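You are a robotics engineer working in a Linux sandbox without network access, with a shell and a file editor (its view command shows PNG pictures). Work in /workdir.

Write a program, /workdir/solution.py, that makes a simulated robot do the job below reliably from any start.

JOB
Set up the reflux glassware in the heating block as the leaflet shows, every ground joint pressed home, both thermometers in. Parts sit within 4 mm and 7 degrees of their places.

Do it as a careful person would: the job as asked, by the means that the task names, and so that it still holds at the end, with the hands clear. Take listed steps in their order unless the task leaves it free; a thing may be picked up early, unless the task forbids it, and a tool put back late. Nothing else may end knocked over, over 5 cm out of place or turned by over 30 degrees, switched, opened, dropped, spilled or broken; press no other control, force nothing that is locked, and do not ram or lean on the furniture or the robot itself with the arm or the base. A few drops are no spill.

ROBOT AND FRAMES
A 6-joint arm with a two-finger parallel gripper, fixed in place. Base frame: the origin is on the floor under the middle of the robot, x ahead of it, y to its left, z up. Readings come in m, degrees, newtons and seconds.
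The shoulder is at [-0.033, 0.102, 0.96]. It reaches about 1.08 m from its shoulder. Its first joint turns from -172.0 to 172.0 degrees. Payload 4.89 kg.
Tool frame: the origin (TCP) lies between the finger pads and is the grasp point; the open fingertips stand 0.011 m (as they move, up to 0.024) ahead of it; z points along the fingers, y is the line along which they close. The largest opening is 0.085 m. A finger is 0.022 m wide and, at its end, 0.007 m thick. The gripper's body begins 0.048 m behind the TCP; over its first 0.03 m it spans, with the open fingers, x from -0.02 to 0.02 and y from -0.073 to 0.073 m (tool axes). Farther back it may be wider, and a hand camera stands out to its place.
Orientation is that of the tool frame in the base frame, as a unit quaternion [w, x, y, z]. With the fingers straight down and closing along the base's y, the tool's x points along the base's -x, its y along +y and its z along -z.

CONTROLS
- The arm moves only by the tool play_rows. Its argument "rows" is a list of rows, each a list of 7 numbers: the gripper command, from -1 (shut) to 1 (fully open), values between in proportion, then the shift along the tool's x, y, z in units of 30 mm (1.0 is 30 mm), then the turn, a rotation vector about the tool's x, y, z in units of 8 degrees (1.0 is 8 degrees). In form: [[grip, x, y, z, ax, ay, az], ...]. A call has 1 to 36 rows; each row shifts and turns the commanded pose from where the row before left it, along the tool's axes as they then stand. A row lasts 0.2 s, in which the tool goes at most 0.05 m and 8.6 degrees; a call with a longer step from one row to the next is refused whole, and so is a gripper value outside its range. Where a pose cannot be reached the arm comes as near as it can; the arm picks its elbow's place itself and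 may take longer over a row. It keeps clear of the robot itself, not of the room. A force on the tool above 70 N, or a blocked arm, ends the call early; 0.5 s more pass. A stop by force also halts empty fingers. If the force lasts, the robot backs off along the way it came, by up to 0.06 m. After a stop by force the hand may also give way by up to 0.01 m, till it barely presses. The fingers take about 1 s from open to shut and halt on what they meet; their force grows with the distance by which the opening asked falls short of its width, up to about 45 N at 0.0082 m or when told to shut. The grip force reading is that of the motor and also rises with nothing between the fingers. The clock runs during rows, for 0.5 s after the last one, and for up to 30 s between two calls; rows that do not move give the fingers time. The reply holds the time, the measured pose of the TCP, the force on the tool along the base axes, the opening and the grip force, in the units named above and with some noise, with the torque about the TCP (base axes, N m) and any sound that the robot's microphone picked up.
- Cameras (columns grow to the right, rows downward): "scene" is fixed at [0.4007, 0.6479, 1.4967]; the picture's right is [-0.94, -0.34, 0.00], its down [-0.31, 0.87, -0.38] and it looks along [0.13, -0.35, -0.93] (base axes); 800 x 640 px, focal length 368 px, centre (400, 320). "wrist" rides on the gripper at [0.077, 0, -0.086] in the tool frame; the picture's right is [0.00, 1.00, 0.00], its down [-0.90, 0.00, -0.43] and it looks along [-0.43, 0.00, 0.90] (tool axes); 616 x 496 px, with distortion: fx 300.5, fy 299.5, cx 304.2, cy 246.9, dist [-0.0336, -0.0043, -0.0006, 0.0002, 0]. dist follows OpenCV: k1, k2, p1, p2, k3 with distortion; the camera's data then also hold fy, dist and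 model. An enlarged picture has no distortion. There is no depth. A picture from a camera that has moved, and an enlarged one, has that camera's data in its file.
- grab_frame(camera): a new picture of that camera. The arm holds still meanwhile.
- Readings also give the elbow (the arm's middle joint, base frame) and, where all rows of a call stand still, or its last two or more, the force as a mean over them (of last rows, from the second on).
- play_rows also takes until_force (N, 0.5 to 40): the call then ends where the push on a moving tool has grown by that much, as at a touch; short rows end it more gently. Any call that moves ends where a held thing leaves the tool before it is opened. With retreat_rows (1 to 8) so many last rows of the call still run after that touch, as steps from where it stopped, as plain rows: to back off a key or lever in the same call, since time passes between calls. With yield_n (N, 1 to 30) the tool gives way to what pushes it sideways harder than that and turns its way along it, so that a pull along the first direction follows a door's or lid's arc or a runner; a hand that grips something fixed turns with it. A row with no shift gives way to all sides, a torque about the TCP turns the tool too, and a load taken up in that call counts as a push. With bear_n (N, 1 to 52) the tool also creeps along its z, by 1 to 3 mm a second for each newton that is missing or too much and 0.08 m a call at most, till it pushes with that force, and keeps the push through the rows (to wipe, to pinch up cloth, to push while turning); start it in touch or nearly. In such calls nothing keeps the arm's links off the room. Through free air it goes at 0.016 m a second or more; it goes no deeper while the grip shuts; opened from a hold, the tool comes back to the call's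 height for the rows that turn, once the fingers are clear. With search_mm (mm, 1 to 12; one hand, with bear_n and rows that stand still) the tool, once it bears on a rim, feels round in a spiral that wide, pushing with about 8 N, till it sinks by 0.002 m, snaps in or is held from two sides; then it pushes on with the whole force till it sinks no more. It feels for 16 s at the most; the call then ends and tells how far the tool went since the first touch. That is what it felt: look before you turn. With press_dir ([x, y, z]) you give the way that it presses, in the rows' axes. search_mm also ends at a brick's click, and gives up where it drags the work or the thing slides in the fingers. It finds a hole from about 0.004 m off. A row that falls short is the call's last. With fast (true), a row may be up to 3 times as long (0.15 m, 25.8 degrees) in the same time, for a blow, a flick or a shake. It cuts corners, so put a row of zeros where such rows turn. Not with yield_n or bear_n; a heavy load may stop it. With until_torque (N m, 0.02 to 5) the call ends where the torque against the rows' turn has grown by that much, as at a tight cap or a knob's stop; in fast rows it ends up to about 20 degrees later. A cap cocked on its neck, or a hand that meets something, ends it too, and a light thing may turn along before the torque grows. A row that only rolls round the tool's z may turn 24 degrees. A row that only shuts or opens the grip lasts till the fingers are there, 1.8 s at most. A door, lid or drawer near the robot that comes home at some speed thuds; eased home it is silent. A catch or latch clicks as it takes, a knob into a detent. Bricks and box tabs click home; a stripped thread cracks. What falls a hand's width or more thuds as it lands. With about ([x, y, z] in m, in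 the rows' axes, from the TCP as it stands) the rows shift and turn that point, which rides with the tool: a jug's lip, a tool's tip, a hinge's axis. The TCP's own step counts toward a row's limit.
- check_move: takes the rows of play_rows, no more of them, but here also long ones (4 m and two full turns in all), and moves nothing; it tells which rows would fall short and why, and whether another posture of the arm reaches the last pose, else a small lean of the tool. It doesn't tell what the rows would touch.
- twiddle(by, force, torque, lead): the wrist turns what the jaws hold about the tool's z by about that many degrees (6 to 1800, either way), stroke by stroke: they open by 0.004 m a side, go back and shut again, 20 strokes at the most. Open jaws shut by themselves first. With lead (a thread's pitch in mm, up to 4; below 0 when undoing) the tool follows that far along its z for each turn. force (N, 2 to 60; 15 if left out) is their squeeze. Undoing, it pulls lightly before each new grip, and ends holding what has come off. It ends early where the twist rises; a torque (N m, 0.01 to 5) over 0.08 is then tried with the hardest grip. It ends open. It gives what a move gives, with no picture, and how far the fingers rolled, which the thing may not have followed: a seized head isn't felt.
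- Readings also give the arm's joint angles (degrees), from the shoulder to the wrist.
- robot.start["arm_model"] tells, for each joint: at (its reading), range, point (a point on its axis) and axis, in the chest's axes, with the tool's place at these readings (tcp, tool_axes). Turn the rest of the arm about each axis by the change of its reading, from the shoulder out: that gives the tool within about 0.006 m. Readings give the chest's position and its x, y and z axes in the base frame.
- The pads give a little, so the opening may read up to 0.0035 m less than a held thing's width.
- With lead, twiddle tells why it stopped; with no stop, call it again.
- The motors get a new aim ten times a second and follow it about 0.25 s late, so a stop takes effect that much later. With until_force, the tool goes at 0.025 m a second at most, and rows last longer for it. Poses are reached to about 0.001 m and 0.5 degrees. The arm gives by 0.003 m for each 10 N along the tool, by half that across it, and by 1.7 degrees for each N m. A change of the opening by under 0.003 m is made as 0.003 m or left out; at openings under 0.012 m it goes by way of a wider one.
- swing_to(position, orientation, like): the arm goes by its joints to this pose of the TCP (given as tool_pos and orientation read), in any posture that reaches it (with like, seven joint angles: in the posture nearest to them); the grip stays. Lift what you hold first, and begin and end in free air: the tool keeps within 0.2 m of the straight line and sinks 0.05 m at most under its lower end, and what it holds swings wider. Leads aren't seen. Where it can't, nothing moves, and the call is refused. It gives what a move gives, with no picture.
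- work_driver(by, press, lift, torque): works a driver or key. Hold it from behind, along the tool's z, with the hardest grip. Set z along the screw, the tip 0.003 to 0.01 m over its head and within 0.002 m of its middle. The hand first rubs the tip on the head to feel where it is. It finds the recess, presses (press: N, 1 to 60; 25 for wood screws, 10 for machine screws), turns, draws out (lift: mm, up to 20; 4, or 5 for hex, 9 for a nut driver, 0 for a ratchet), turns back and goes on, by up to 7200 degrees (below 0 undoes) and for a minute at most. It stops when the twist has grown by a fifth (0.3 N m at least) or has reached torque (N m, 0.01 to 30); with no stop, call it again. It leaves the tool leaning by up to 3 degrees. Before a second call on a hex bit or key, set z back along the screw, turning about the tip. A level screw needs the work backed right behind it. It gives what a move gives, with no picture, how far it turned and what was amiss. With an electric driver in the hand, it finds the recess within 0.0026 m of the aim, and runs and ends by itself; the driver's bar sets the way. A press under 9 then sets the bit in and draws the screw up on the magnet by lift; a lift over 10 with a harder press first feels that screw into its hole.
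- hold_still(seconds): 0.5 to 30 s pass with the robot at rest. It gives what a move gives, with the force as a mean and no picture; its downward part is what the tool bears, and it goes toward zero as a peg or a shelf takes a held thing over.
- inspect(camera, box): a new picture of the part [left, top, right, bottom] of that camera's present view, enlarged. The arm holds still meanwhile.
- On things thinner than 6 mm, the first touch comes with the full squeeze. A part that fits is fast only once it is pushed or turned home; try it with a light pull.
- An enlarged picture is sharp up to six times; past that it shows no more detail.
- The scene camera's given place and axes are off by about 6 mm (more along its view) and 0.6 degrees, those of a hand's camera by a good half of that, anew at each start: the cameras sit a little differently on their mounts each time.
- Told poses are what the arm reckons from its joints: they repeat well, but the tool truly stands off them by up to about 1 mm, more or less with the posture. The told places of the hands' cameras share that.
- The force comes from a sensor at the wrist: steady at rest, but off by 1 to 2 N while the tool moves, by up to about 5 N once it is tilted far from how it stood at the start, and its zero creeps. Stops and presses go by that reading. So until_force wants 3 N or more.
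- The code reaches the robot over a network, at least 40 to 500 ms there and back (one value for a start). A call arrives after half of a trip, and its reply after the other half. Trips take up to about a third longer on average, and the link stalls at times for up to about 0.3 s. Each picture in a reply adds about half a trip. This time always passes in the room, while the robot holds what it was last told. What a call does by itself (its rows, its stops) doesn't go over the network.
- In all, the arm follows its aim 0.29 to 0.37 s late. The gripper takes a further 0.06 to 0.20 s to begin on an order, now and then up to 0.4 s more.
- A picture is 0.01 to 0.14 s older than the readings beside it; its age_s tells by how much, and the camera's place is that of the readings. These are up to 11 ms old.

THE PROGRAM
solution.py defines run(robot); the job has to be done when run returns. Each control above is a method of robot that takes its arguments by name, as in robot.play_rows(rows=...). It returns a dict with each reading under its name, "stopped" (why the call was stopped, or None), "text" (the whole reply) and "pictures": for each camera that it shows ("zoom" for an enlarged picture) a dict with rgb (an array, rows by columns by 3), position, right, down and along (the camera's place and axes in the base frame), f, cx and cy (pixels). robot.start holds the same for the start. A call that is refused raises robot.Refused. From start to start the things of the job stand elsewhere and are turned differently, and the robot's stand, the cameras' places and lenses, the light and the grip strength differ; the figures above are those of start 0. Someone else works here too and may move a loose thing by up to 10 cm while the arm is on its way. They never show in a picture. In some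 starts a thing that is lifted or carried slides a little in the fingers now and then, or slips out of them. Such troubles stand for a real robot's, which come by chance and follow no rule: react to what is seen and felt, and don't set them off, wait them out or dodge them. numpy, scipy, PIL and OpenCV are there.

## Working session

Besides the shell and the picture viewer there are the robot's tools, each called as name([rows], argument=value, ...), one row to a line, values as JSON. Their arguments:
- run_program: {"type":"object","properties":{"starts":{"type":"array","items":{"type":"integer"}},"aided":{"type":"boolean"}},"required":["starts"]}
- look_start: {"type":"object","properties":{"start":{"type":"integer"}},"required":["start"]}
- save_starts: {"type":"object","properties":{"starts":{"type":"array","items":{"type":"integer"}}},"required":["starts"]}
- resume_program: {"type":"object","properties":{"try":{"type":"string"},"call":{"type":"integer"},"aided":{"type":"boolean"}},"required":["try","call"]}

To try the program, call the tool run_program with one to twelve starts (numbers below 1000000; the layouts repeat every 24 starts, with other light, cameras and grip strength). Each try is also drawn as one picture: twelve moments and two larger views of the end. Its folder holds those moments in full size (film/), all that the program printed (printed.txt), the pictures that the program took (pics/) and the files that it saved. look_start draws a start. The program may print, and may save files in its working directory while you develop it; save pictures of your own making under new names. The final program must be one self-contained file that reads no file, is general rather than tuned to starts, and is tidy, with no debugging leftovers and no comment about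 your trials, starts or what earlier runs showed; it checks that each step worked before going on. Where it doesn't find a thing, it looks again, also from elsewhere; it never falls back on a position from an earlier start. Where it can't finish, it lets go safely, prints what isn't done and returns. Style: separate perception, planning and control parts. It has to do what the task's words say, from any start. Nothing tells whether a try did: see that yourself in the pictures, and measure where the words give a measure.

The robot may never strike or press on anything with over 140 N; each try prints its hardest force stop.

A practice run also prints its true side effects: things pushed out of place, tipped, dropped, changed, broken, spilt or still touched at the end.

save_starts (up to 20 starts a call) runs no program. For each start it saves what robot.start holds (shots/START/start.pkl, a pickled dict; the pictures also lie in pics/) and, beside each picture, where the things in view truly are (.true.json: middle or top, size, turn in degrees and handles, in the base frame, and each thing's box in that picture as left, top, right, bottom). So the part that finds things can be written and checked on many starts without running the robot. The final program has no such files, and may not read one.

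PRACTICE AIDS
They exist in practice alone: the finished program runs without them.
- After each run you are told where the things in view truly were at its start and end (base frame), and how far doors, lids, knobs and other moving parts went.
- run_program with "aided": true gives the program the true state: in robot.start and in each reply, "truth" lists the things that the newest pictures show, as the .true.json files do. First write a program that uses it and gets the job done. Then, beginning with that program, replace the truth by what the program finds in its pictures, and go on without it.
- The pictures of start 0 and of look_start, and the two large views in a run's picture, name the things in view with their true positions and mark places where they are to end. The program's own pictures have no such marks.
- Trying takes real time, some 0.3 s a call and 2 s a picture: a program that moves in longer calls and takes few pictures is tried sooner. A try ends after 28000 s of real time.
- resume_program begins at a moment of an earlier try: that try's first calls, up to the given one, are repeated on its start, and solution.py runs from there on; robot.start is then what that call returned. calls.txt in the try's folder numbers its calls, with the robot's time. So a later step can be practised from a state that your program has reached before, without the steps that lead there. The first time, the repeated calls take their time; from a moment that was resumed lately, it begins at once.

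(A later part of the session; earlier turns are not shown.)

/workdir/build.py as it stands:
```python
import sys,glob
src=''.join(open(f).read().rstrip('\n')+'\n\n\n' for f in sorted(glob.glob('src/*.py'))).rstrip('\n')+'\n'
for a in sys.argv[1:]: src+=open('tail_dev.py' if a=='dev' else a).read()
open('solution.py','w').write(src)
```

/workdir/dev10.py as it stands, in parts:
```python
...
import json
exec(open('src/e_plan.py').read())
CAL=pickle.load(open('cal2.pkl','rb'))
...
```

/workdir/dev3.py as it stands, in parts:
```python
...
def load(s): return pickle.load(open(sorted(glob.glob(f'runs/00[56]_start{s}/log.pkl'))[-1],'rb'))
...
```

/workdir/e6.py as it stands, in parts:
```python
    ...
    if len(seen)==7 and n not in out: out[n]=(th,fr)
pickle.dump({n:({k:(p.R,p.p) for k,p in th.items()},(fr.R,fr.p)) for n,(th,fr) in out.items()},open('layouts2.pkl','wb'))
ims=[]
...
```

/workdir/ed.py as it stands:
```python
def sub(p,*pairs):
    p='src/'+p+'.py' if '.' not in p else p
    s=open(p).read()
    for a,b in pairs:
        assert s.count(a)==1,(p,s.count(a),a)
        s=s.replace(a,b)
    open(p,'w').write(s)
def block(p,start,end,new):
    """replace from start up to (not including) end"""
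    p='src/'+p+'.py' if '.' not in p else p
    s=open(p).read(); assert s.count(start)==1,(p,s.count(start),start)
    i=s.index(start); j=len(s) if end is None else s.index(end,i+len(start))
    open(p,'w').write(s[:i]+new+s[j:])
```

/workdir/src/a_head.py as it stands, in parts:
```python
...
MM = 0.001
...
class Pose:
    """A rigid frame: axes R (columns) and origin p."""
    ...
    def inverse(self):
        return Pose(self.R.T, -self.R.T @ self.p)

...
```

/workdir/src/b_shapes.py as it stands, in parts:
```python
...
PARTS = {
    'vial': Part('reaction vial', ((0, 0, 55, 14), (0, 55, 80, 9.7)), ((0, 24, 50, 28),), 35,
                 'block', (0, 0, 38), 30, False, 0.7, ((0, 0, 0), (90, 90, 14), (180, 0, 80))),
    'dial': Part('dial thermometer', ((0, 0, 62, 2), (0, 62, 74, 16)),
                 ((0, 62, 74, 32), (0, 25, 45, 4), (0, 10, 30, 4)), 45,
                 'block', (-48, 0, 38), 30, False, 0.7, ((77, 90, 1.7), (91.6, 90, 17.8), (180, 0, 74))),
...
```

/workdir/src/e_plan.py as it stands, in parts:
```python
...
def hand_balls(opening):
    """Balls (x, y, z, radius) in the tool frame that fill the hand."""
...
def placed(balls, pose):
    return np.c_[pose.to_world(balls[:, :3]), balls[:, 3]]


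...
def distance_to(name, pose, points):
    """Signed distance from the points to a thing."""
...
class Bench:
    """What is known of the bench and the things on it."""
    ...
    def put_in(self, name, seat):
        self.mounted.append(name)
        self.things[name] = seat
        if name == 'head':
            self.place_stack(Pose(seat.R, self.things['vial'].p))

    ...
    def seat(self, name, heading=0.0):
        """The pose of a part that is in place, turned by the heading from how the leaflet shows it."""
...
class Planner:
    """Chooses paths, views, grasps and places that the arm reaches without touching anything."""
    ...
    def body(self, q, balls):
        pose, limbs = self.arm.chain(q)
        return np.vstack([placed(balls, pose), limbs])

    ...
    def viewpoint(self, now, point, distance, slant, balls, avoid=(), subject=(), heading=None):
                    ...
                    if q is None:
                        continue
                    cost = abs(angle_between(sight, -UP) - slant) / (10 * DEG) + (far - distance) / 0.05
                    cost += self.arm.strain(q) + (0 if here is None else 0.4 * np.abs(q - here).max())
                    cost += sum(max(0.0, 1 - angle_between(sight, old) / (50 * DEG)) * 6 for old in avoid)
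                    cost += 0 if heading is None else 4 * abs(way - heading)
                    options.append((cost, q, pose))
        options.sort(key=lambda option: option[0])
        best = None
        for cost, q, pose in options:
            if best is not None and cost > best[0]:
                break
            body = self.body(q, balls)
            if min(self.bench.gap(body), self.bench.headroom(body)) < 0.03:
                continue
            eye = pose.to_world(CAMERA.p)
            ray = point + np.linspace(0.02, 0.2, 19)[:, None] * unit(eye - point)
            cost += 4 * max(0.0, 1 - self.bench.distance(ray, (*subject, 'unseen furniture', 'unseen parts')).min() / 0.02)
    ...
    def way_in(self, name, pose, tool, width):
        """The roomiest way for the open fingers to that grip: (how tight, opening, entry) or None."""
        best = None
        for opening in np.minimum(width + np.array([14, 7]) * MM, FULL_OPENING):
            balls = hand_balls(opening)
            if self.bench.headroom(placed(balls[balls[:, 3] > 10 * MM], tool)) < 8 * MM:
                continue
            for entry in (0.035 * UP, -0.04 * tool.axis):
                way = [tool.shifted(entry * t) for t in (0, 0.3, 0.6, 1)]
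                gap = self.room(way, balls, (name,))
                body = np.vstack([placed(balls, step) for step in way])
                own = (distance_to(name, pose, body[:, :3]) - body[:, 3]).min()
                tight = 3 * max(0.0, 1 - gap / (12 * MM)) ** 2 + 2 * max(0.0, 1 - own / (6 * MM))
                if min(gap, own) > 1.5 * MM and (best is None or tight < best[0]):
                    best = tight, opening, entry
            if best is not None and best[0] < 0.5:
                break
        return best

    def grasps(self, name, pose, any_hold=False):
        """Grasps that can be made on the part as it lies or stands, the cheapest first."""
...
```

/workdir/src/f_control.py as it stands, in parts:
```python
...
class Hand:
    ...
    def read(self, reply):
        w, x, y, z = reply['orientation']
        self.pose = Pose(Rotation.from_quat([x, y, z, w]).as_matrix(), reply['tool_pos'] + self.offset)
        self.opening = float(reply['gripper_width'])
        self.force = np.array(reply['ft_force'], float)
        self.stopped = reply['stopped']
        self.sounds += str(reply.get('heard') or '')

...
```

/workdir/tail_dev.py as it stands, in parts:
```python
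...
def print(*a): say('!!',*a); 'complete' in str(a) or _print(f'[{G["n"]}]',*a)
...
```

```bash
cd /workdir && cat > e7.py <<'E'
from ed import *
sub('src/e_plan.py',
 ('''        best = None
        for opening in np.minimum(''','''        def clearance(body):
            return (distance_to(name, pose, body[:, :3]) - body[:, 3]).min()
        if clearance(placed(hand_balls(width + 2 * MM), tool)) < 0:
            return None
        best = None
        for opening in np.minimum('''),
 ('''                body = np.vstack([placed(balls, step) for step in way])
                own = (distance_to(name, pose, body[:, :3]) - body[:, 3]).min()
''','''                own = clearance(np.vstack([placed(balls, step) for step in way]))
'''))
E
cat > e9.py <<'E'
import sys; sys.argv=sys.argv[:1]; __name__='x'
exec(open('mc.py').read())
LAY=pickle.load(open('layouts2.pkl','rb'))
for n in sorted(LAY):
    th,fr=LAY[n]; B=Bench(Pose(*fr),{k:Pose(*v) for k,v in th.items()}); P=Planner(arm,B); s=f'{n:2d} '
    for name in PARTS:
        t=time.time(); g=P.grasps(name,B.things[name]); s+=f'{name[0]}{len(g):3d} '
        del B.things[name]; B.put_in(name,B.seat(name))
    print(s,flush=True)
E
python e9.py > o1.txt; python e7.py; python e9.py > o2.txt; paste o1.txt o2.txt
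cat > force.py <<'E'

# ---------------- forced fallback grips (development only)
FORCE={}
_gm=Planner.grasp_to_mount; _gr=Planner.grasps; _rl=Planner.relaying
def gm(s,name,pose):
    if name in FORCE and s.bench.things.get(name) is pose: return None
    return _gm(s,name,pose)
def gr(s,name,pose,any_hold=False):
    g=_gr(s,name,pose,any_hold)
    if any_hold and name in FORCE:
        w=FORCE.pop(name); g=[x for x in g if abs(x.width/MM-w)<0.6] or g
        if name=='dial' and w==4: g=[x for x in g if abs(x.part.inverse().p[2])<0.028] or g
        print('FORCED',name,g[0].width/MM)
    return g
Planner.grasp_to_mount=gm; Planner.grasps=gr
_run2=run
def run(robot):
    b=next(t['centre'] for t in robot.start['truth'] if t['name']=='heating block')
    FORCE.update(PLAN[min(PLAN,key=lambda k:np.hypot(k[0]-b[0],k[1]-b[1]))]); _run2(robot)
PLAN={(0.51,0.455):{'dial':74,'head':76.5,'adapter':40,'tube':78.5},(0.564,0.602):{'dial':4,'adapter':14,'tube':14},(0.467,0.508):{'dial':4,'adapter':14,'tube':78.5}}
E
python build.py dev force.py
```

```text
 0 v145 d 92 h 57 a 64 s104 c117 t 34 	 0 v145 d 30 h 15 a 16 s104 c117 t 13 
 1 v124 d 54 h  0 a 67 s 88 c 91 t 41 	 1 v124 d 26 h  0 a 16 s 88 c 91 t 12 
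 2 v148 d 31 h 71 a 80 s126 c 97 t 69 	 2 v148 d 11 h 20 a 20 s126 c 97 t 17 
 3 v160 d 77 h 71 a 69 s 90 c 98 t 44 	 3 v160 d 37 h 20 a 19 s 90 c 98 t 12 
 4 v142 d 43 h 62 a 21 s157 c 58 t 52 	 4 v142 d 23 h 17 a  2 s157 c 58 t 13 
 5 v161 d 72 h 66 a 72 s 98 c134 t 42 	 5 v161 d 26 h 18 a 19 s 98 c134 t 14 
 6 v134 d 26 h 38 a 33 s131 c138 t 66 	 6 v134 d  9 h 10 a  7 s131 c138 t 15 
 7 v121 d 89 h 55 a 69 s100 c116 t 79 	 7 v121 d 40 h 15 a 16 s100 c116 t 20 
 8 v161 d 50 h 70 a 43 s126 c 90 t 47 	 8 v161 d 18 h 20 a  9 s126 c 90 t 11 
 9 v 91 d 20 h 43 a 31 s133 c129 t 51 	 9 v 91 d 10 h 13 a  7 s133 c129 t 11 
10 v101 d 84 h 41 a 35 s103 c139 t 55 	10 v101 d 42 h 12 a  8 s103 c139 t 14 
11 v 85 d 97 h 58 a 46 s 44 c132 t 35 	11 v 85 d 31 h 15 a  9 s 44 c132 t  7 
```

run_program(starts=[32,33,51], aided=true)

```text
start 32: the program ran to its end; ended at 765 s after 348 calls; force stops 0; side effects: none; picture: runs/030_start32/film.png
truly, at the start (base frame, m): heating block middle [0.51, 0.455, 0.759], turned -11.0 degrees; reaction vial middle [0.389, 0.539, 0.78], turned 164.0 degrees; stem thermometer middle [0.825, 0.267, 0.831], turned -30.0 degrees; dial thermometer middle [0.791, 0.49, 0.757], turned 170.0 degrees; two-necked head middle [0.597, 0.283, 0.749], turned -126.0 degrees; thermometer adapter middle [0.567, 0.551, 0.751], turned -126.0 degrees; air condenser middle [0.533, 0.747, 0.811], turned -61.0 degrees; drying tube middle [0.578, 0.37, 0.75], turned -29.0 degrees; glassware stand middle [0.56, 0.699, 0.757], turned -61.0 degrees; glassware stand middle [0.807, 0.279, 0.765], turned -30.0 degrees
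truly, at the end (base frame, m): heating block middle [0.51, 0.455, 0.759], turned -11.0 degrees; reaction vial middle [0.511, 0.455, 0.788], turned -15.0 degrees; stem thermometer middle [0.513, 0.455, 0.862], turned -20.0 degrees; dial thermometer middle [0.462, 0.464, 0.785], turned 80.0 degrees; two-necked head middle [0.533, 0.451, 0.849], turned -12.0 degrees; thermometer adapter middle [0.513, 0.455, 0.885], turned 94.0 degrees; air condenser middle [0.556, 0.446, 0.927], turned -43.0 degrees; drying tube middle [0.558, 0.446, 1.004], turned 101.0 degrees
[72] FORCED dial 74.0
[118] FORCED head 76.5
[176] FORCED adapter 40.0
[284] FORCED tube 78.5
[348] snaps 4 END mounted 7 clock 765 cpu 140 rss 445

start 33: the program ran to its end; ended at 881 s after 381 calls; force stops 0; side effects: none; picture: runs/030_start33/film.png
truly, at the start (base frame, m): heating block middle [0.563, 0.602, 0.759], turned 163.0 degrees; reaction vial middle [0.58, 0.738, 0.78], turned -98.0 degrees; stem thermometer middle [0.703, 0.423, 0.831], turned -6.0 degrees; dial thermometer middle [0.794, 0.437, 0.757], turned 178.0 degrees; two-necked head middle [0.728, 0.359, 0.749], turned 76.0 degrees; thermometer adapter middle [0.684, 0.656, 0.751], turned 161.0 degrees; air condenser middle [0.363, 0.75, 0.811], turned -39.0 degrees; drying tube middle [0.285, 0.811, 0.75], turned -76.0 degrees; glassware stand middle [0.405, 0.715, 0.757], turned -39.0 degrees
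truly, at the end (base frame, m): heating block middle [0.563, 0.602, 0.759], turned 163.0 degrees; reaction vial middle [0.563, 0.602, 0.788], turned 163.0 degrees; stem thermometer middle [0.561, 0.603, 0.862], turned 161.0 degrees; dial thermometer middle [0.609, 0.587, 0.785], turned -99.0 degrees; two-necked head middle [0.541, 0.608, 0.849], turned 165.0 degrees; thermometer adapter middle [0.561, 0.603, 0.885], turned -119.0 degrees; air condenser middle [0.519, 0.615, 0.927], turned 121.0 degrees; drying tube middle [0.518, 0.616, 1.004], turned -95.0 degrees
[75] FORCED dial 32.0
[182] FORCED adapter 14.0
[306] FORCED tube 14.0
[381] snaps 4 END mounted 7 clock 881 cpu 149 rss 449

start 51: the program ran to its end; ended at 735 s after 344 calls; force stops 0; side effects: none; picture: runs/030_start51/film.png
truly, at the start (base frame, m): heating block middle [0.467, 0.508, 0.759], turned 12.0 degrees; reaction vial middle [0.614, 0.288, 0.78], turned -63.0 degrees; stem thermometer middle [0.861, 0.386, 0.831], turned -56.0 degrees; dial thermometer middle [0.838, 0.194, 0.75], turned -53.0 degrees; two-necked head middle [0.701, 0.23, 0.749], turned -162.0 degrees; thermometer adapter middle [0.539, 0.414, 0.751], turned 68.0 degrees; air condenser middle [0.447, 0.78, 0.811], turned -58.0 degrees; drying tube middle [0.736, 0.537, 0.75], turned -126.0 degrees
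truly, at the end (base frame, m): heating block middle [0.467, 0.508, 0.759], turned 12.0 degrees; reaction vial middle [0.467, 0.508, 0.788], turned 18.0 degrees; stem thermometer middle [0.47, 0.508, 0.862], turned -52.0 degrees; dial thermometer middle [0.421, 0.496, 0.785], turned 69.0 degrees; two-necked head middle [0.49, 0.512, 0.849], turned 12.0 degrees; thermometer adapter middle [0.47, 0.508, 0.885], turned -123.0 degrees; air condenser middle [0.513, 0.517, 0.927], turned -46.0 degrees; drying tube middle [0.515, 0.517, 1.004], turned 121.0 degrees
[74] FORCED dial 4.0
[81] Setback with the dial thermometer: it slipped out of the fingers.
[169] FORCED adapter 14.0
[176]    STOPPED stopped in row 8: the held thing left the tool; the commanded pose is now the me
[177] Setback with the thermometer adapter: it slipped out of the fingers.
[281] FORCED tube 78.5
[344] snaps 4 END mounted 7 clock 734 cpu 149 rss 460
```

```bash
cd /workdir && wc -l src/*.py && cat src/e_plan.py
```

```text
    88 src/a_head.py
   236 src/b_shapes.py
   229 src/c_vision.py
   325 src/d_find.py
   515 src/e_plan.py
   103 src/f_control.py
   596 src/g_job.py
  2092 total
# ======================================================================================
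# Planning
# ======================================================================================

CAMERA = Pose(np.array([[0, 1, 0], [-0.9025, 0, -0.4305], [-0.4305, 0, 0.9025]]).T,
              np.array([0.0768, 0, -0.0862]))        # the hand camera in the tool frame
FULL_OPENING = 0.085
HOVER = 0.024                                        # of a part's end over the mouth that it is to enter
PAD_HALF_WIDTH, PAD_LENGTH = 11 * MM, 37.5 * MM


def fingertip(opening):
    """How far ahead of the TCP the fingers end; they swing on links."""
    return 24.5 * MM - 57 * MM * (1 - np.sqrt(1 - ((opening / 2 - 6 * MM) / (57 * MM)) ** 2))


def hand_balls(opening):
    """Balls (x, y, z, radius) in the tool frame that fill the hand."""
    y, tip, wide = opening / 2 / MM, fingertip(opening) / MM, opening / FULL_OPENING
    finger = [(x, y + 3.3, tip - back, 3.3) for x in (-8, 0, 8) for back in np.arange(3, 38, 5)]
    finger += [(0, y + 6.5, tip - back, 6.5) for back in (13, 21, 29, 37)]
    for t in np.linspace(0, 1, 6):
        for side in (-1, 1):
            finger.append((7 * side, y + 24 + t * (32 + 10 * wide - y), tip - 48 - t * (tip + 14 + 26 * wide), 7))
            finger.append((11 * side, y + 7 + t * (6 - y), tip - 45 - t * (tip + 32), 7))
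    finger += [(x, y + 15, tip - 45, 7) for x in (-5, 5)]
    balls = finger + [(x, -y, z, r) for x, y, z, r in finger]
    balls += [(0, y, z, 21) for y in (-21, 0, 21) for z in (-69, -88)]
    balls += [(28 * np.cos(w), 28 * np.sin(w), -113, 11) for w in np.arange(10) * np.pi / 5]
    balls += [(0, 0, z, 41) for z in range(-140, -280, -25)]
    balls += [(79, y, -98, 19) for y in (-6, 6)] + [(62, 0, -110, 12), (48, 0, -117, 12)]
    balls += [(-40, y, z, 16) for y in (-8, 8) for z in (-93, -113)]
    return np.array(balls) * MM


def part_balls(name):
    """Balls in a part's frame that fill it."""
    return np.array([(x, 0, z, r) for x, low, high, r in PARTS[name].bulk
                     for z in np.linspace(min(low + r, (low + high) / 2), max(high - r, (low + high) / 2),
                                          int((high - low) / 8) + 1)]) * MM


def placed(balls, pose):
    return np.c_[pose.to_world(balls[:, :3]), balls[:, 3]]


def tool_axes(heading, lean):
    """Fingers down, the camera toward the heading; a lean above 0 lifts the camera's side."""
    x = UP * np.sin(lean) + level(heading) * np.cos(lean)
    z = level(heading) * np.sin(lean) - UP * np.cos(lean)
    return np.c_[x, np.cross(z, x), z]


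class Arm:
    """Kinematics of the arm, with the elbow up and the wrist as at the start."""
    UPPER, FORE, OFFSET, WRIST, TOOL = 0.425, 0.392, 0.134, 0.1, 0.242
    LOW = np.array([-165, -85, 10, -58, 25, -171]) * DEG
    HIGH = np.array([165, 105, 158, 262, 155, 171]) * DEG

    def __init__(self, start):
        self.base = np.array(start['chest position']) + start['arm_model']['point'][0]

    def joints(self, pose, slack=0.0):
        """Joint angles for the pose of the tool, or None where it is out of reach."""
        x, y, z = pose.R.T
        wrist = pose.p - self.TOOL * z - self.base
        q1 = heading_of(wrist) - np.arcsin(min(1.0, self.OFFSET / np.hypot(*wrist[:2])))
        ahead, left = level(q1), level(q1 + np.pi / 2)
        link = unit(np.cross(z, left))
        out, up = (wrist - self.WRIST * link) @ ahead, wrist[2] - self.WRIST * link[2]
        cos = (out ** 2 + up ** 2 - self.UPPER ** 2 - self.FORE ** 2) / (2 * self.UPPER * self.FORE)
        if abs(cos) > 1:
            return None
        q3 = np.arccos(cos)
        q2 = np.arctan2(out, up) - np.arctan2(self.FORE * np.sin(q3), self.UPPER + self.FORE * cos)
        q = np.array([q1, q2, q3, q2 + q3 + np.arctan2(link[2], link @ ahead), np.arccos(z @ left),
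                      np.arctan2(y @ link, -x @ link)])
        return q if ((q > self.LOW - slack) & (q < self.HIGH + slack)).all() else None

    def chain(self, q):
        """The pose of the tool, and balls that fill the arm."""
        ahead, left = level(q[0]), level(q[0] + np.pi / 2)
        elbow = self.base + self.UPPER * (np.sin(q[1]) * ahead + np.cos(q[1]) * UP)
        wrist = elbow + self.FORE * (np.sin(q[1] + q[2]) * ahead + np.cos(q[1] + q[2]) * UP)
        pitch = q[3] - q[1] - q[2]
        link = np.cos(pitch) * ahead + np.sin(pitch) * UP
        z = np.cos(q[4]) * left + np.sin(q[4]) * np.cross(left, link)
        x = -np.cos(q[5]) * link - np.sin(q[5]) * np.cross(z, link)
        corner = wrist + self.OFFSET * left
        limbs = [(self.base + 0.138 * left, elbow + 0.138 * left, 0.065, 8), (elbow, wrist, 0.05, 12),
                 (wrist - 0.02 * left, corner, 0.046, 5), (corner - 0.02 * link, corner + self.WRIST * link, 0.046, 4)]
        balls = np.vstack([np.c_[np.linspace(a, b, n), np.full(n, r)] for a, b, r, n in limbs])
        return Pose(np.c_[x, np.cross(z, x), z], corner + self.WRIST * link + self.TOOL * z), balls

    def strain(self, q):
        """0 in easy postures, growing to 1 at the end of a joint's range."""
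        room = np.minimum(q - self.LOW, self.HIGH - q) / (np.array([20, 20, 35, 20, 25, 15]) * DEG)
        return float(np.clip(1 - room, 0, 1).max())


def box_distance(points, low, high):
    out = np.maximum(low - points, points - high)
    return np.linalg.norm(np.maximum(out, 0), axis=-1) + np.minimum(out.max(-1), 0)


def distance_to(name, pose, points):
    """Signed distance from the points to a thing."""
    v = pose.to_local(points)
    if name in PARTS:
        x, low, high, r = np.array(PARTS[name].bulk).T[:, :, None] * MM
        side = np.hypot(v[:, 0] - x, v[:, 1]) - r
        end = np.maximum(low - v[:, 2], v[:, 2] - high)
        return (np.hypot(np.maximum(side, 0), np.maximum(end, 0)) + np.minimum(np.maximum(side, end), 0)).min(0)
    if name == 'leaflet':
        width, depth, height = LEAFLET
        face = (np.abs(v[:, 1]) * height + v[:, 2] * depth - depth * height) / np.hypot(depth, height)
        return np.maximum(np.maximum(np.abs(v[:, 0]) - width, face), v[:, 2] - height) - 4 * MM
    return np.min([box_distance(v, np.array(low) * MM, np.array(high) * MM) for low, high in FURNITURE[name]], 0)


@dataclass
class Bench:
    """What is known of the bench and the things on it."""
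    frame: Pose                                    # the middle of its front edge, with x ahead
    things: dict = field(default_factory=dict)     # name: pose
    mounted: list = field(default_factory=list)    # the parts that are in place

    @property
    def height(self):
        return self.frame.p[2]

    def distance(self, points, without=()):
        """Distance from each point to the nearest thing, or to the wall at the bench's right end."""
        found = [self.frame.to_local(points)[:, 1] + BENCH_WIDTH / 2]
        found += [distance_to(name, pose, points) for name, pose in self.things.items() if name not in without]
        return np.min(found, 0)

    def gap(self, balls, without=()):
        return float((self.distance(balls[:, :3], without) - balls[:, 3]).min())

    def headroom(self, balls):
        return float((balls[:, 2] - balls[:, 3]).min() - self.height)

    def place_block(self, block):
        """Notes where the block is, and with it all that stands in it."""
        motion = block @ self.things.get('block', block).inverse()
        self.things.update({name: motion @ self.things[name] for name in self.mounted}, block=block)

    def place_stack(self, vial):
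        """Notes where the vial is, and with it all that it carries."""
        self.things.update({name: vial @ pose for name, pose in stack_of(self.mounted).items()})

    def put_in(self, name, seat):
        self.mounted.append(name)
        self.things[name] = seat
        if name == 'head':
            self.place_stack(Pose(seat.R, self.things['vial'].p))

    def riders(self, name):
        return [other for other in self.mounted if PARTS[other].carrier == name]

    def take_out(self, name):
        """Notes that a part is no longer in its place, nor what it carried."""
        for rider in self.riders(name):
            self.take_out(rider)
        self.mounted.remove(name)
        del self.things[name]

    def askew(self):
        """The turn that would make the side neck point to the spare holes."""
        if 'head' not in self.mounted:
            return 0.0
        return wrap(heading_of(self.things['block'].R[:, 0]) - heading_of(self.things['head'].R[:, 0]))

    def seat(self, name, heading=0.0):
        """The pose of a part that is in place, turned by the heading from how the leaflet shows it."""
        part = PARTS[name]
        carrier = self.things[part.carrier]
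        origin = carrier.to_world(np.array(part.mouth) * MM) - carrier.axis * part.depth * MM
        ahead = self.things['block'].R[:, 0]
        y = unit(np.cross(carrier.axis, ahead))
        return Pose(np.c_[np.cross(y, carrier.axis), y, carrier.axis] @ turn(UP * heading), origin)


def lift_off(name, pose):
    """The straight lift that takes a part clear of where it rests."""
    return 0.062 * pose.axis if racked(name, pose) else 0.04 * UP


def next_aim(missed, sideways):
    """Where to try next for a mouth that was not at the missed offsets; it may be farther off sideways."""
    span = np.arange(-6, 6.1, 0.25) * MM
    offsets = np.stack(np.meshgrid(span, span, indexing='ij'), -1)
    spread = ((offsets ** 2).sum(2) - 0.5 * (offsets @ sideways) ** 2) / (0.8 * MM) ** 2
    odds = (1 + spread / 3) ** -2.5
    for offset in missed:
        odds *= 1.02 - np.exp(-(np.linalg.norm(offsets - offset, axis=2) / (1.1 * MM)) ** 6)
    caught = cv2.GaussianBlur(odds, (0, 0), 2.5)
    return offsets[np.unravel_index(caught.argmax(), caught.shape)]


@dataclass(frozen=True)
class Grasp:
    tool: Pose         # where the tool is when it grips
    part: Pose         # the part in the tool frame
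    width: float
    opening: float     # of the fingers on the way in and out
    entry: np.ndarray  # from the grip to where the way in begins
    cost: float


class Planner:
    """Chooses paths, views, grasps and places that the arm reaches without touching anything."""

    def __init__(self, arm, bench):
        self.arm, self.bench = arm, bench
        self.shunned = []      # poses of the tool at which a grip has failed

    def body(self, q, balls):
        pose, limbs = self.arm.chain(q)
        return np.vstack([placed(balls, pose), limbs])

    def room(self, poses, balls, without=(), slack=0.0):
        """The least gap of hand and arm to the things over these poses; -1 if one is out of reach."""
        joints = [self.arm.joints(pose, slack) for pose in poses]
        if any(q is None for q in joints):
            return -1.0
        body = np.vstack([self.body(q, balls) for q in joints])
        return min(self.bench.gap(body, without), self.bench.headroom(body[body[:, 3] > 0.04]) - 0.01)

    # ---- paths

    def route(self, start, goal, balls):
        """Poses of the tool from start to goal, over the top of whatever stands between them."""
        slack = 5 * DEG
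        ends = [self.arm.joints(pose, slack) for pose in (start, goal)]
        if any(q is None for q in ends):
            return None
        bodies = [self.body(q, balls) for q in ends]
        at_ends = [min(self.bench.gap(body), self.bench.headroom(body)) for body in bodies]
        lifts = ((0, 0), (0.04, 0), (0.09, 0), (0.07, 0.05), (0.15, 0.02), (0.15, 0.1), (0.24, 0.06), (0.24, 0.16),
                 (0.34, 0.14), (0.34, 0.28), (0.45, 0.3))

        def line(a, b):
            steps = int(np.abs(b - a).max() / (1.5 * DEG)) + 1
            return list(np.linspace(a, b, steps + 1))

        def clear(joints, needed):
            """needed(i): the gap that the i-th posture has to keep."""
            for i in sorted(range(0, len(joints), 2), key=lambda i: (i * 7) % 16):
                body = self.body(joints[i], balls)
                if min(self.bench.gap(body), self.bench.headroom(body)) < needed(i):
                    return False
            return True

        for margin in (0.03, 0.012):
            ways = []
            for pose, q, gap in zip((start, goal), ends, at_ends):
                inward = -level(heading_of(pose.p - self.arm.base))
                raised = [(up + back, self.arm.joints(pose.shifted(UP * up + inward * back), slack)) for up, back in lifts]
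                least = min(margin, 0.6 * gap - MM if gap > 0 else gap - MM)
                ways.append([(cost, line(q, top)) for cost, top in raised
                             if top is not None and clear(line(q, top), lambda i: least)])
            pairs = sorted(((a + b, out, back) for a, out in ways[0] for b, back in ways[1]), key=lambda pair: pair[0])
            for cost, out, back in pairs:
                across = line(out[-1], back[-1])
                near = cost == 0 and np.linalg.norm(start.p - goal.p) < 0.03 and len(across) < 12
                needed = min(margin, 0.6 * min(at_ends)) if near else margin
                if clear(across, lambda i: needed):
                    return [self.arm.chain(q)[0] for q in out + across + back[::-1]][:-1] + [goal]
        return None

    def way_out(self, tool, balls):
        """Where the hand can go straight from a tight spot."""
        ways = [0.05 * unit(UP * share - tool.axis * (1 - share)) for share in (0, 0.25, 0.5, 0.75, 1)]

        def merit(way):
            gaps = [self.room([tool.shifted(way * t)], balls, slack=5 * DEG) for t in (0.15, 0.3, 0.5, 0.75, 1)]
            return min(min(gaps), 3 * MM) + 0.1 * gaps[-1]
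        return tool.shifted(max(ways, key=merit))

    # ---- views

    def viewpoint(self, now, point, distance, slant, balls, avoid=(), subject=(), heading=None):
        """A pose from which the hand camera sees the point at about that slant from the vertical.

        avoid: earlier lines of sight, from which this one should differ.
        """
        here = self.arm.joints(now, 10 * DEG)
        options = []
        for way in np.arange(0, 360, 15) * DEG if heading is None else heading + np.arange(-60, 61, 15) * DEG:
            for lean in np.arange(-45, 51, 5) * DEG:
                axes = tool_axes(way, lean)
                sight = axes @ turn([0, 10 * DEG, 0]) @ CAMERA.axis
                for far in (distance, distance + 0.06, distance + 0.14):
                    pose = Pose(axes, point - far * sight - axes @ CAMERA.p)
                    q = self.arm.joints(pose)
                    if q is None:
                        continue
                    cost = abs(angle_between(sight, -UP) - slant) / (10 * DEG) + (far - distance) / 0.05
                    cost += self.arm.strain(q) + (0 if here is None else 0.4 * np.abs(q - here).max())
                    cost += sum(max(0.0, 1 - angle_between(sight, old) / (50 * DEG)) * 6 for old in avoid)
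                    cost += 0 if heading is None else 4 * abs(way - heading)
                    options.append((cost, q, pose))
        options.sort(key=lambda option: option[0])
        best = None
        for cost, q, pose in options:
            if best is not None and cost > best[0]:
                break
            body = self.body(q, balls)
            if min(self.bench.gap(body), self.bench.headroom(body)) < 0.03:
                continue
            eye = pose.to_world(CAMERA.p)
            ray = point + np.linspace(0.02, 0.2, 19)[:, None] * unit(eye - point)
            cost += 4 * max(0.0, 1 - self.bench.distance(ray, (*subject, 'unseen furniture', 'unseen parts')).min() / 0.02)
            if best is None or cost < best[0]:
                best = cost, pose
        return None if best is None else best[1]

    # ---- grasps

    def grip_pose(self, name, pose, hold, axes):
        """The tool with these axes, placed so that the pads lie along that stretch of the part."""
        x, low, high, width = np.array(hold) * MM
        tip = fingertip(width)
        middle = pose.to_world([x, 0, (low + high) / 2])
        corners = np.array([(sx * PAD_HALF_WIDTH, sy * (width / 2 + 12 * MM), tip) for sx in (-1, 1) for sy in (-1, 1)])
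        line = np.linspace(-0.04, 0.04, 161)
        tool = Pose(axes, middle - axes[:, 2] * (tip - 13 * MM))
        for _ in range(3):
            lack = self.bench.height + 1.8 * MM - tool.to_world(corners)[:, 2].min()
            tool = tool.shifted(UP * max(lack, 0.0))
            v = tool.to_local(middle + line[:, None] * pose.axis)
            on_pad = (np.abs(v[:, 0]) < PAD_HALF_WIDTH) & (v[:, 2] < tip) & (v[:, 2] > tip - PAD_LENGTH)
            if on_pad.sum() < 16:
                return None
            slide = -line[on_pad].mean()
            if x == 0 and hold == PARTS[name].holds[0]:
                slide = max(slide, PARTS[name].floor * MM - pose.to_local(tool.to_world(corners))[:, 2].min())
            tool = tool.shifted(slide * pose.axis)
        return tool

    def failures_near(self, tool):
        return sum(np.linalg.norm(tool.p - other.p) < 0.015 and np.linalg.norm(turn_vector(tool.R @ other.R.T)) < 18 * DEG
                   for other in self.shunned)

    def side_grips(self, name, pose, holds):
        """Ways to close the fingers across the part's axis: (tool, width, cost)."""
        if abs(pose.axis[2]) > 0.7:
            headings = np.arange(0, 360, 15) * DEG
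            if name == 'head':
                headings = heading_of(pose.R[:, 0]) + np.array([0, 180, 20, -20, 160, 200]) * DEG
            straighten = turn(np.cross(UP, pose.axis * np.sign(pose.axis[2])))
            frames = [(straighten @ tool_axes(way, lean * DEG), abs(lean) / 15)
                      for way in headings for lean in (0, -12, 12, -25, 25, 45, 60)]
        else:
            frames = [(turn(pose.axis * roll * DEG) @ tool_axes(heading_of(pose.axis) + way, lean * DEG), abs(roll) / 7)
                      for way in (0, np.pi) for lean in (-20, -10, 0, 10, 20, 30, 37, 45, 52, 60)
                      for roll in (0, -10, 10, -20, 20)]
        return [(self.grip_pose(name, pose, hold, axes), hold[3] * MM, cost + 1.5 * rank)
                for rank, hold in enumerate(holds) for axes, cost in frames]

    def end_grips(self, name, pose):
        """Ways to take a short part that lies flat by its two ends: (tool, width, cost)."""
        length, found = PARTS[name].top, []
        if length < FULL_OPENING - 6 * MM and abs(pose.axis[2]) < 0.1:
            middle = pose.to_world(UP * length / 2)
            for way, lean in product(np.array([90, -90]) * DEG, np.array([0, -12, 12, -25, 25]) * DEG):
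                axes = tool_axes(heading_of(pose.axis) + way, lean)
                beyond = (middle[2] - self.bench.height - 1.8 * MM - PAD_HALF_WIDTH * abs(np.sin(lean))) / np.cos(lean)
                found.append((Pose(axes, middle + axes[:, 2] * (beyond - fingertip(length))), length, 4 + 4 * abs(lean)))
        return found

    def way_in(self, name, pose, tool, width):
        """The roomiest way for the open fingers to that grip: (how tight, opening, entry) or None."""
        def clearance(body):
            return (distance_to(name, pose, body[:, :3]) - body[:, 3]).min()
        if clearance(placed(hand_balls(width + 2 * MM), tool)) < 0:
            return None
        best = None
        for opening in np.minimum(width + np.array([14, 7]) * MM, FULL_OPENING):
            balls = hand_balls(opening)
            if self.bench.headroom(placed(balls[balls[:, 3] > 10 * MM], tool)) < 8 * MM:
                continue
            for entry in (0.035 * UP, -0.04 * tool.axis):
                way = [tool.shifted(entry * t) for t in (0, 0.3, 0.6, 1)]
                gap = self.room(way, balls, (name,))
                own = clearance(np.vstack([placed(balls, step) for step in way]))
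                tight = 3 * max(0.0, 1 - gap / (12 * MM)) ** 2 + 2 * max(0.0, 1 - own / (6 * MM))
                if min(gap, own) > 1.5 * MM and (best is None or tight < best[0]):
                    best = tight, opening, entry
            if best is not None and best[0] < 0.5:
                break
        return best

    def grasps(self, name, pose, any_hold=False):
        """Grasps that can be made on the part as it lies or stands, the cheapest first."""
        holds, found = PARTS[name].holds, []
        grips = self.side_grips(name, pose, holds if any_hold else holds[:1])
        for tool, width, cost in grips + (self.end_grips(name, pose) if any_hold else []):
            q = None if tool is None else self.arm.joints(tool)
            if q is None or self.arm.joints(tool.shifted(lift_off(name, pose))) is None:
                continue
            way = self.way_in(name, pose, tool, width)
            if way is not None:
                tight, opening, entry = way
                cost += tight + self.arm.strain(q) + 2 * self.failures_near(tool)
                found.append(Grasp(tool, tool.inverse() @ pose, width, opening, entry, cost))
        return sorted(found, key=lambda grasp: grasp.cost)

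    # ---- places

    def mounting(self, name, held, opening):
        """The best turn about its axis at which the held part can be put in: (cost, heading) or None."""
        part, balls = PARTS[name], hand_balls(opening)
        rise = part.depth * MM + HOVER
        best = None
        for heading in np.arange(0, 360, 10) * DEG:
            pose = self.bench.seat(name, heading)
            tool = pose @ held.inverse()
            q = self.arm.joints(tool)
            if q is None:
                continue
            cost = 1.5 * self.arm.strain(q)
            if name == 'head':
                cost += 0.5 * abs(wrap(heading))
                if distance_to('head', pose, self.bench.things['dial'].to_world(part_balls('dial')[:, :3])).min() < 0.025:
                    continue
            if best is not None and cost > best[0]:
                continue
            way = [tool.shifted(UP * rise * t) for t in (0, 0.3, 0.6, 1)]
            gap = self.room(way, balls, (name, part.carrier))
            body = placed(balls, tool)
            if gap < 3 * MM or self.bench.headroom(body) < 8 * MM:
                continue
            if (distance_to(part.carrier, self.bench.things[part.carrier], body[:, :3]) - body[:, 3]).min() < MM:
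                continue
            cost += 3 * max(0.0, 1 - gap / 0.02) ** 2
            if best is None or cost < best[0]:
                best = cost, heading
        return best

    def grasp_to_mount(self, name, pose):
        """The best grasp from which the part can be put straight into its place, or None."""
        best = None
        for grasp in self.grasps(name, pose):
            lean = angle_between(grasp.part.axis, [0, 0, -1])
            cost = grasp.cost + max(0.0, lean - 38 * DEG) / (15 * DEG)
            if lean > 95 * DEG or (best is not None and cost > best[0]):
                continue
            place = self.mounting(name, grasp.part, grasp.width + 10 * MM)
            if place is not None and (best is None or cost + place[0] < best[0]):
                best = cost + place[0], grasp
        return best

    def pressing(self, name):
        """The tool with its shut fingertips on the top of a mounted part, or None."""
        top = self.bench.things[name].to_world(UP * PARTS[name].top)
        options = []
        for heading, lean in product(np.arange(0, 360, 20) * DEG, np.array([0, 10, -10, 20, -20]) * DEG):
            axes = tool_axes(heading, lean)
            tool = Pose(axes, top - axes[:, 2] * fingertip(0))
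            gap = self.room([tool.shifted(UP * rise) for rise in (-0.004, 0.02)], hand_balls(0), (name,))
            if gap > 3 * MM:
                options.append((self.arm.strain(self.arm.joints(tool)) + 10 * abs(lean) - min(gap, 0.02) / 0.01, tool))
        return min(options, key=lambda option: option[0])[1] if options else None

    def turning(self, name, angle):
        """A grasp on a mounted part and the path that turns the glassware by as much of the angle as it can."""
        vial = self.bench.things['vial']
        riders = [other for other in self.bench.mounted if other != 'dial']
        grasps = self.grasps(name, self.bench.things[name])
        for share, grasp in product((1, 0.5, 0.25), grasps):
            path = [grasp.tool.turned(vial.axis * angle * t, vial.p) for t in np.linspace(0, share, 13)[1:]]
            if self.room(path, hand_balls(grasp.opening), riders) > 4 * MM:
                return grasp, path
        return None

    def free_places(self, name, rests):
        """Poses in which a part can rest on free stretches of the bench, the handiest first."""
        spots = grid(self.bench.frame, np.arange(0.08, 0.42, 0.02), np.arange(-0.48, 0.49, 0.02))
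        room = self.bench.distance(spots + UP * 0.02, (name,))
        cost = 5 * np.maximum(0, 1 - room / 0.13) + np.abs(np.linalg.norm((spots - self.arm.base)[:, :2], axis=1) - 0.72) / 0.1
        cost[room < PARTS[name].length / 2 + 0.015] = np.inf
        for _ in range(5):
            if cost.min() == np.inf:
                return
            spot = spots[cost.argmin()]
            cost[np.linalg.norm(spots - spot, axis=1) < 0.08] = np.inf
            for angle, rest in product((0, 35, -35, 70, -70, 105, -105), rests):
                if rest[0] < 180:
                    yield resting(name, rest, heading_of(self.arm.base - spot) + angle * DEG).shifted(spot)

    def laying(self, name, held, opening, place):
        """The tool's pose that rests the held part in that place, or None."""
        balls = hand_balls(opening)
        rolls = [0.0] if name == 'head' else np.arange(0, 360, 15) * DEG
        tools = [place @ upright([0, 0, 0], roll) @ held.inverse() for roll in rolls]
        for tool in sorted(tools, key=lambda tool: tool.axis[2] - 0.2 * tool.R[2, 0])[:6]:
            body = placed(balls, tool)
            if self.bench.headroom(body) > 0.5 * MM and self.bench.headroom(body[body[:, 3] > 10 * MM]) > 8 * MM \
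                    and self.room([tool, tool.shifted(UP * 0.04)], balls, (name,)) > 6 * MM:
                return tool
        return None

    def relaying(self, name, pose, limit):
        """A grasp and a new place for a part, from which mounting it costs under the limit; or None."""
        grasps = self.grasps(name, pose, any_hold=True)
        for place in self.free_places(name, PARTS[name].rests):
            grasp = next((grasp for grasp in grasps[:40] if self.laying(name, grasp.part, grasp.opening, place)), None)
            if grasp is not None and (self.grasp_to_mount(name, place) or [np.inf])[0] < limit:
                return grasp, place
        return None
```

```bash
cd /workdir && cat e9.py; echo ----; cat o1.txt; echo ----; cat o2.txt
```

```text
import sys; sys.argv=sys.argv[:1]; __name__='x'
exec(open('mc.py').read())
LAY=pickle.load(open('layouts2.pkl','rb'))
for n in sorted(LAY):
    th,fr=LAY[n]; B=Bench(Pose(*fr),{k:Pose(*v) for k,v in th.items()}); P=Planner(arm,B); s=f'{n:2d} '
    for name in PARTS:
        t=time.time(); g=P.grasps(name,B.things[name]); s+=f'{name[0]}{len(g):3d} '
        del B.things[name]; B.put_in(name,B.seat(name))
    print(s,flush=True)
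----
 0 v145 d 92 h 57 a 64 s104 c117 t 34 
 1 v124 d 54 h  0 a 67 s 88 c 91 t 41 
 2 v148 d 31 h 71 a 80 s126 c 97 t 69 
 3 v160 d 77 h 71 a 69 s 90 c 98 t 44 
 4 v142 d 43 h 62 a 21 s157 c 58 t 52 
 5 v161 d 72 h 66 a 72 s 98 c134 t 42 
 6 v134 d 26 h 38 a 33 s131 c138 t 66 
 7 v121 d 89 h 55 a 69 s100 c116 t 79 
 8 v161 d 50 h 70 a 43 s126 c 90 t 47 
 9 v 91 d 20 h 43 a 31 s133 c129 t 51 
10 v101 d 84 h 41 a 35 s103 c139 t 55 
11 v 85 d 97 h 58 a 46 s 44 c132 t 35 
----
 0 v145 d 30 h 15 a 16 s104 c117 t 13 
 1 v124 d 26 h  0 a 16 s 88 c 91 t 12 
 2 v148 d 11 h 20 a 20 s126 c 97 t 17 
 3 v160 d 37 h 20 a 19 s 90 c 98 t 12 
 4 v142 d 23 h 17 a  2 s157 c 58 t 13 
 5 v161 d 26 h 18 a 19 s 98 c134 t 14 
 6 v134 d  9 h 10 a  7 s131 c138 t 15 
 7 v121 d 40 h 15 a 16 s100 c116 t 20 
 8 v161 d 18 h 20 a  9 s126 c 90 t 11 
 9 v 91 d 10 h 13 a  7 s133 c129 t 11 
10 v101 d 42 h 12 a  8 s103 c139 t 14 
11 v 85 d 31 h 15 a  9 s 44 c132 t  7 
```

```bash
cd /workdir && cat src/a_head.py src/b_shapes.py | sed -n 1,200p; cat force.py
```

```text
"""Sets up the reflux glassware in the heating block, in the order of the leaflet.

The file has five parts: the shapes of the things, perception, planning, control and the job.
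Lengths are in metres and angles in radians unless a name or a comment says otherwise.
"""
from contextlib import contextmanager
from dataclasses import dataclass, field
from functools import lru_cache
from itertools import combinations, product

import cv2
import numpy as np
from scipy.spatial import cKDTree
from scipy.spatial.transform import Rotation

MM = 0.001
DEG = np.pi / 180
UP = np.array([0.0, 0.0, 1.0])


def unit(v):
    v = np.asarray(v, float)
    return v / np.maximum(np.linalg.norm(v, axis=-1, keepdims=True), 1e-12)


def turn(vector):
    """Rotation matrix of a rotation vector."""
    return cv2.Rodrigues(np.asarray(vector, float))[0]


def turn_vector(matrix):
    return Rotation.from_matrix(matrix).as_rotvec()


def level(heading):
    """Horizontal unit vector."""
    return np.array([np.cos(heading), np.sin(heading), 0.0])


def heading_of(v):
    return float(np.arctan2(v[1], v[0]))


def wrap(angle):
    return (angle + np.pi) % (2 * np.pi) - np.pi


def angle_between(a, b):
    return float(np.arccos(np.clip(unit(a) @ unit(b), -1, 1)))


@dataclass(frozen=True)
class Pose:
    """A rigid frame: axes R (columns) and origin p."""
    R: np.ndarray
    p: np.ndarray

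    def __matmul__(self, other):
        return Pose(self.R @ other.R, self.R @ other.p + self.p)

    def inverse(self):
        return Pose(self.R.T, -self.R.T @ self.p)

    def to_world(self, points):
        return np.asarray(points) @ self.R.T + self.p

    def to_local(self, points):
        return (np.asarray(points) - self.p) @ self.R

    def shifted(self, by):
        return Pose(self.R, self.p + by)

    def turned(self, vector, about):
        Q = turn(vector)
        return Pose(Q @ self.R, Q @ (self.p - about) + about)

    @property
    def axis(self):
        return self.R[:, 2]


IDENTITY = Pose(np.eye(3), np.zeros(3))


def upright(position, heading=0.0):
    return Pose(turn(UP * heading), np.asarray(position, float))


# ======================================================================================
# Shapes. A part's origin is the middle of its lower end and z is its axis. Tables are in mm.
# ======================================================================================

class Shape:
    """Edges and outline of a thing, as the cameras see them."""

    def __init__(self):
        self.cones = []      # (start, end, start radius, end radius): give the outline
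        self.rings = []      # (middle, radius): circular edges round z
        self.lines = []      # (start, end): straight edges
        self.drums = []      # (x, low z, high z, radius): hide what lies behind them
        self.boxes = []      # (low corner, high corner): hide what lies behind them
        self._samples = {}

    def lathe(self, profile, edges=(), x=0.0):
        """A turned body with (z, radius) profile; circular edges at the steps and as listed."""
        profile = np.array(profile, float) * MM
        for (z0, r0), (z1, r1) in zip(profile, profile[1:]):
            if z1 > z0:
                self.cones.append((np.array([x * MM, 0, z0]), np.array([x * MM, 0, z1]), r0, r1))
                self.drums.append((x * MM, z0, z1, min(r0, r1)))
        for z, r in edges:
            self.ring((x, 0, z), r)
        return self

    def tube(self, path, radius):
        path = np.array(path, float) * MM
        self.cones += [(a, b, radius * MM, radius * MM) for a, b in zip(path, path[1:])]
        return self

    def ring(self, middle, radius):
        self.rings.append((np.array(middle, float) * MM, radius * MM))
        return self

    def outline(self, corners):
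        corners = np.array(corners, float) * MM
        self.lines += list(zip(corners, corners[1:]))
        return self

    def slab(self, length, width, height):
        x, y = length / 2, width / 2
        self.boxes.append((np.array([-x, -y, 0]) * MM, np.array([x, y, height]) * MM))
        return self.outline([(x, y, height), (-x, y, height), (-x, -y, height),
                             (x, -y, height), (x, y, height)])

    def _sampled(self, step):
        """Points on the fixed edges with their tangents, and points on the cones' axes."""
        if step not in self._samples:
            def spread(length):
                n = max(1, round(length / step))
                return ((np.arange(n) + 0.5) / n)[:, None]
            fixed, spine = [np.zeros((0, 6))], [np.zeros((0, 8))]
            for a, b in self.lines:
                t = spread(np.linalg.norm(b - a))
                fixed.append(np.c_[a + t * (b - a), unit(b - a) + 0 * t])
            for middle, r in self.rings:
                w = 2 * np.pi * spread(max(2 * np.pi * r, 10 * step))
                fixed.append(np.c_[middle + r * np.c_[np.cos(w), np.sin(w), 0 * w],
                                   -np.sin(w), np.cos(w), 0 * w])
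            for a, b, r0, r1 in self.cones:
                length = np.linalg.norm(b - a)
                t = spread(length)
                spine.append(np.c_[a + t * (b - a), unit(b - a) + 0 * t, r0 + t * (r1 - r0),
                                   (r1 - r0) / length + 0 * t])
            self._samples[step] = np.vstack(fixed), np.vstack(spine)
        return self._samples[step]

    def contour(self, eye, step):
        """Edge points and tangents that can be seen from the eye, all in the shape's frame."""
        fixed, spine = self._sampled(step)
        points, tangents = [fixed[:, :3]], [fixed[:, 3:]]
        if len(spine):
            middle, axis, r, slope = spine[:, :3], spine[:, 3:6], spine[:, 6:7], spine[:, 7:]
            sight = eye - middle
            ahead = (sight * axis).sum(1, keepdims=True)
            across = sight - ahead * axis
            cos = (r + slope * ahead) / np.maximum(np.linalg.norm(across, axis=1, keepdims=True), 1e-9)
            seen = np.abs(cos[:, 0]) < 0.9
            toward = unit(across)
            side = np.cross(axis, toward) * np.sqrt(np.maximum(1 - cos ** 2, 0))
            for radial in (cos * toward + side, cos * toward - side):
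                points.append((middle + r * radial)[seen])
                tangents.append((axis + slope * radial)[seen])
        points, tangents = np.vstack(points), np.vstack(tangents)
        seen = ~self.hides(points, eye)
        return points[seen], tangents[seen]

    def hides(self, points, eye, skin=0.3 * MM):
        """Which points the shape's own body hides from the eye."""
        ray = eye - points
        ray = np.where(np.abs(ray) < 1e-9, 1e-9, ray)
        hidden = np.zeros(len(points), bool)
        if self.drums:
            x, z0, z1, r = np.array(self.drums).T[:, :, None]
            px, py = points[:, 0] - x, points[:, 1]
            a = ray[:, 0] ** 2 + ray[:, 1] ** 2
            b = (px * ray[:, 0] + py * ray[:, 1]) / a
            root = b * b - (px * px + py * py - (r - skin) ** 2) / a
            half = np.sqrt(np.maximum(root, 0))
            ta, tb = (z0 + skin - points[:, 2]) / ray[:, 2], (z1 - skin - points[:, 2]) / ray[:, 2]
            enter = np.maximum(np.maximum(-b - half, np.minimum(ta, tb)), 0)
            leave = np.minimum(np.minimum(-b + half, np.maximum(ta, tb)), 1)
            hidden |= (enter < leave).any(0)
        for low, high in self.boxes:
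            ta, tb = (low + skin - points) / ray, (high - skin - points) / ray
            hidden |= np.maximum(np.minimum(ta, tb).max(1), 0) < np.minimum(np.maximum(ta, tb).min(1), 1)
        return hidden


class Group:
    """Things that move as one. Each hides the others; what lies below the floor is hidden too."""

# ---------------- forced fallback grips (development only)
FORCE={}
_gm=Planner.grasp_to_mount; _gr=Planner.grasps; _rl=Planner.relaying
def gm(s,name,pose):
    if name in FORCE and s.bench.things.get(name) is pose: return None
    return _gm(s,name,pose)
def gr(s,name,pose,any_hold=False):
    g=_gr(s,name,pose,any_hold)
    if any_hold and name in FORCE:
        w=FORCE.pop(name); g=[x for x in g if abs(x.width/MM-w)<0.6] or g
        if name=='dial' and w==4: g=[x for x in g if abs(x.part.inverse().p[2])<0.028] or g
        print('FORCED',name,g[0].width/MM)
    return g
Planner.grasp_to_mount=gm; Planner.grasps=gr
_run2=run
def run(robot):
    b=next(t['centre'] for t in robot.start['truth'] if t['name']=='heating block')
    FORCE.update(PLAN[min(PLAN,key=lambda k:np.hypot(k[0]-b[0],k[1]-b[1]))]); _run2(robot)
PLAN={(0.51,0.455):{'dial':74,'head':76.5,'adapter':40,'tube':78.5},(0.564,0.602):{'dial':4,'adapter':14,'tube':14},(0.467,0.508):{'dial':4,'adapter':14,'tube':78.5}}
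```

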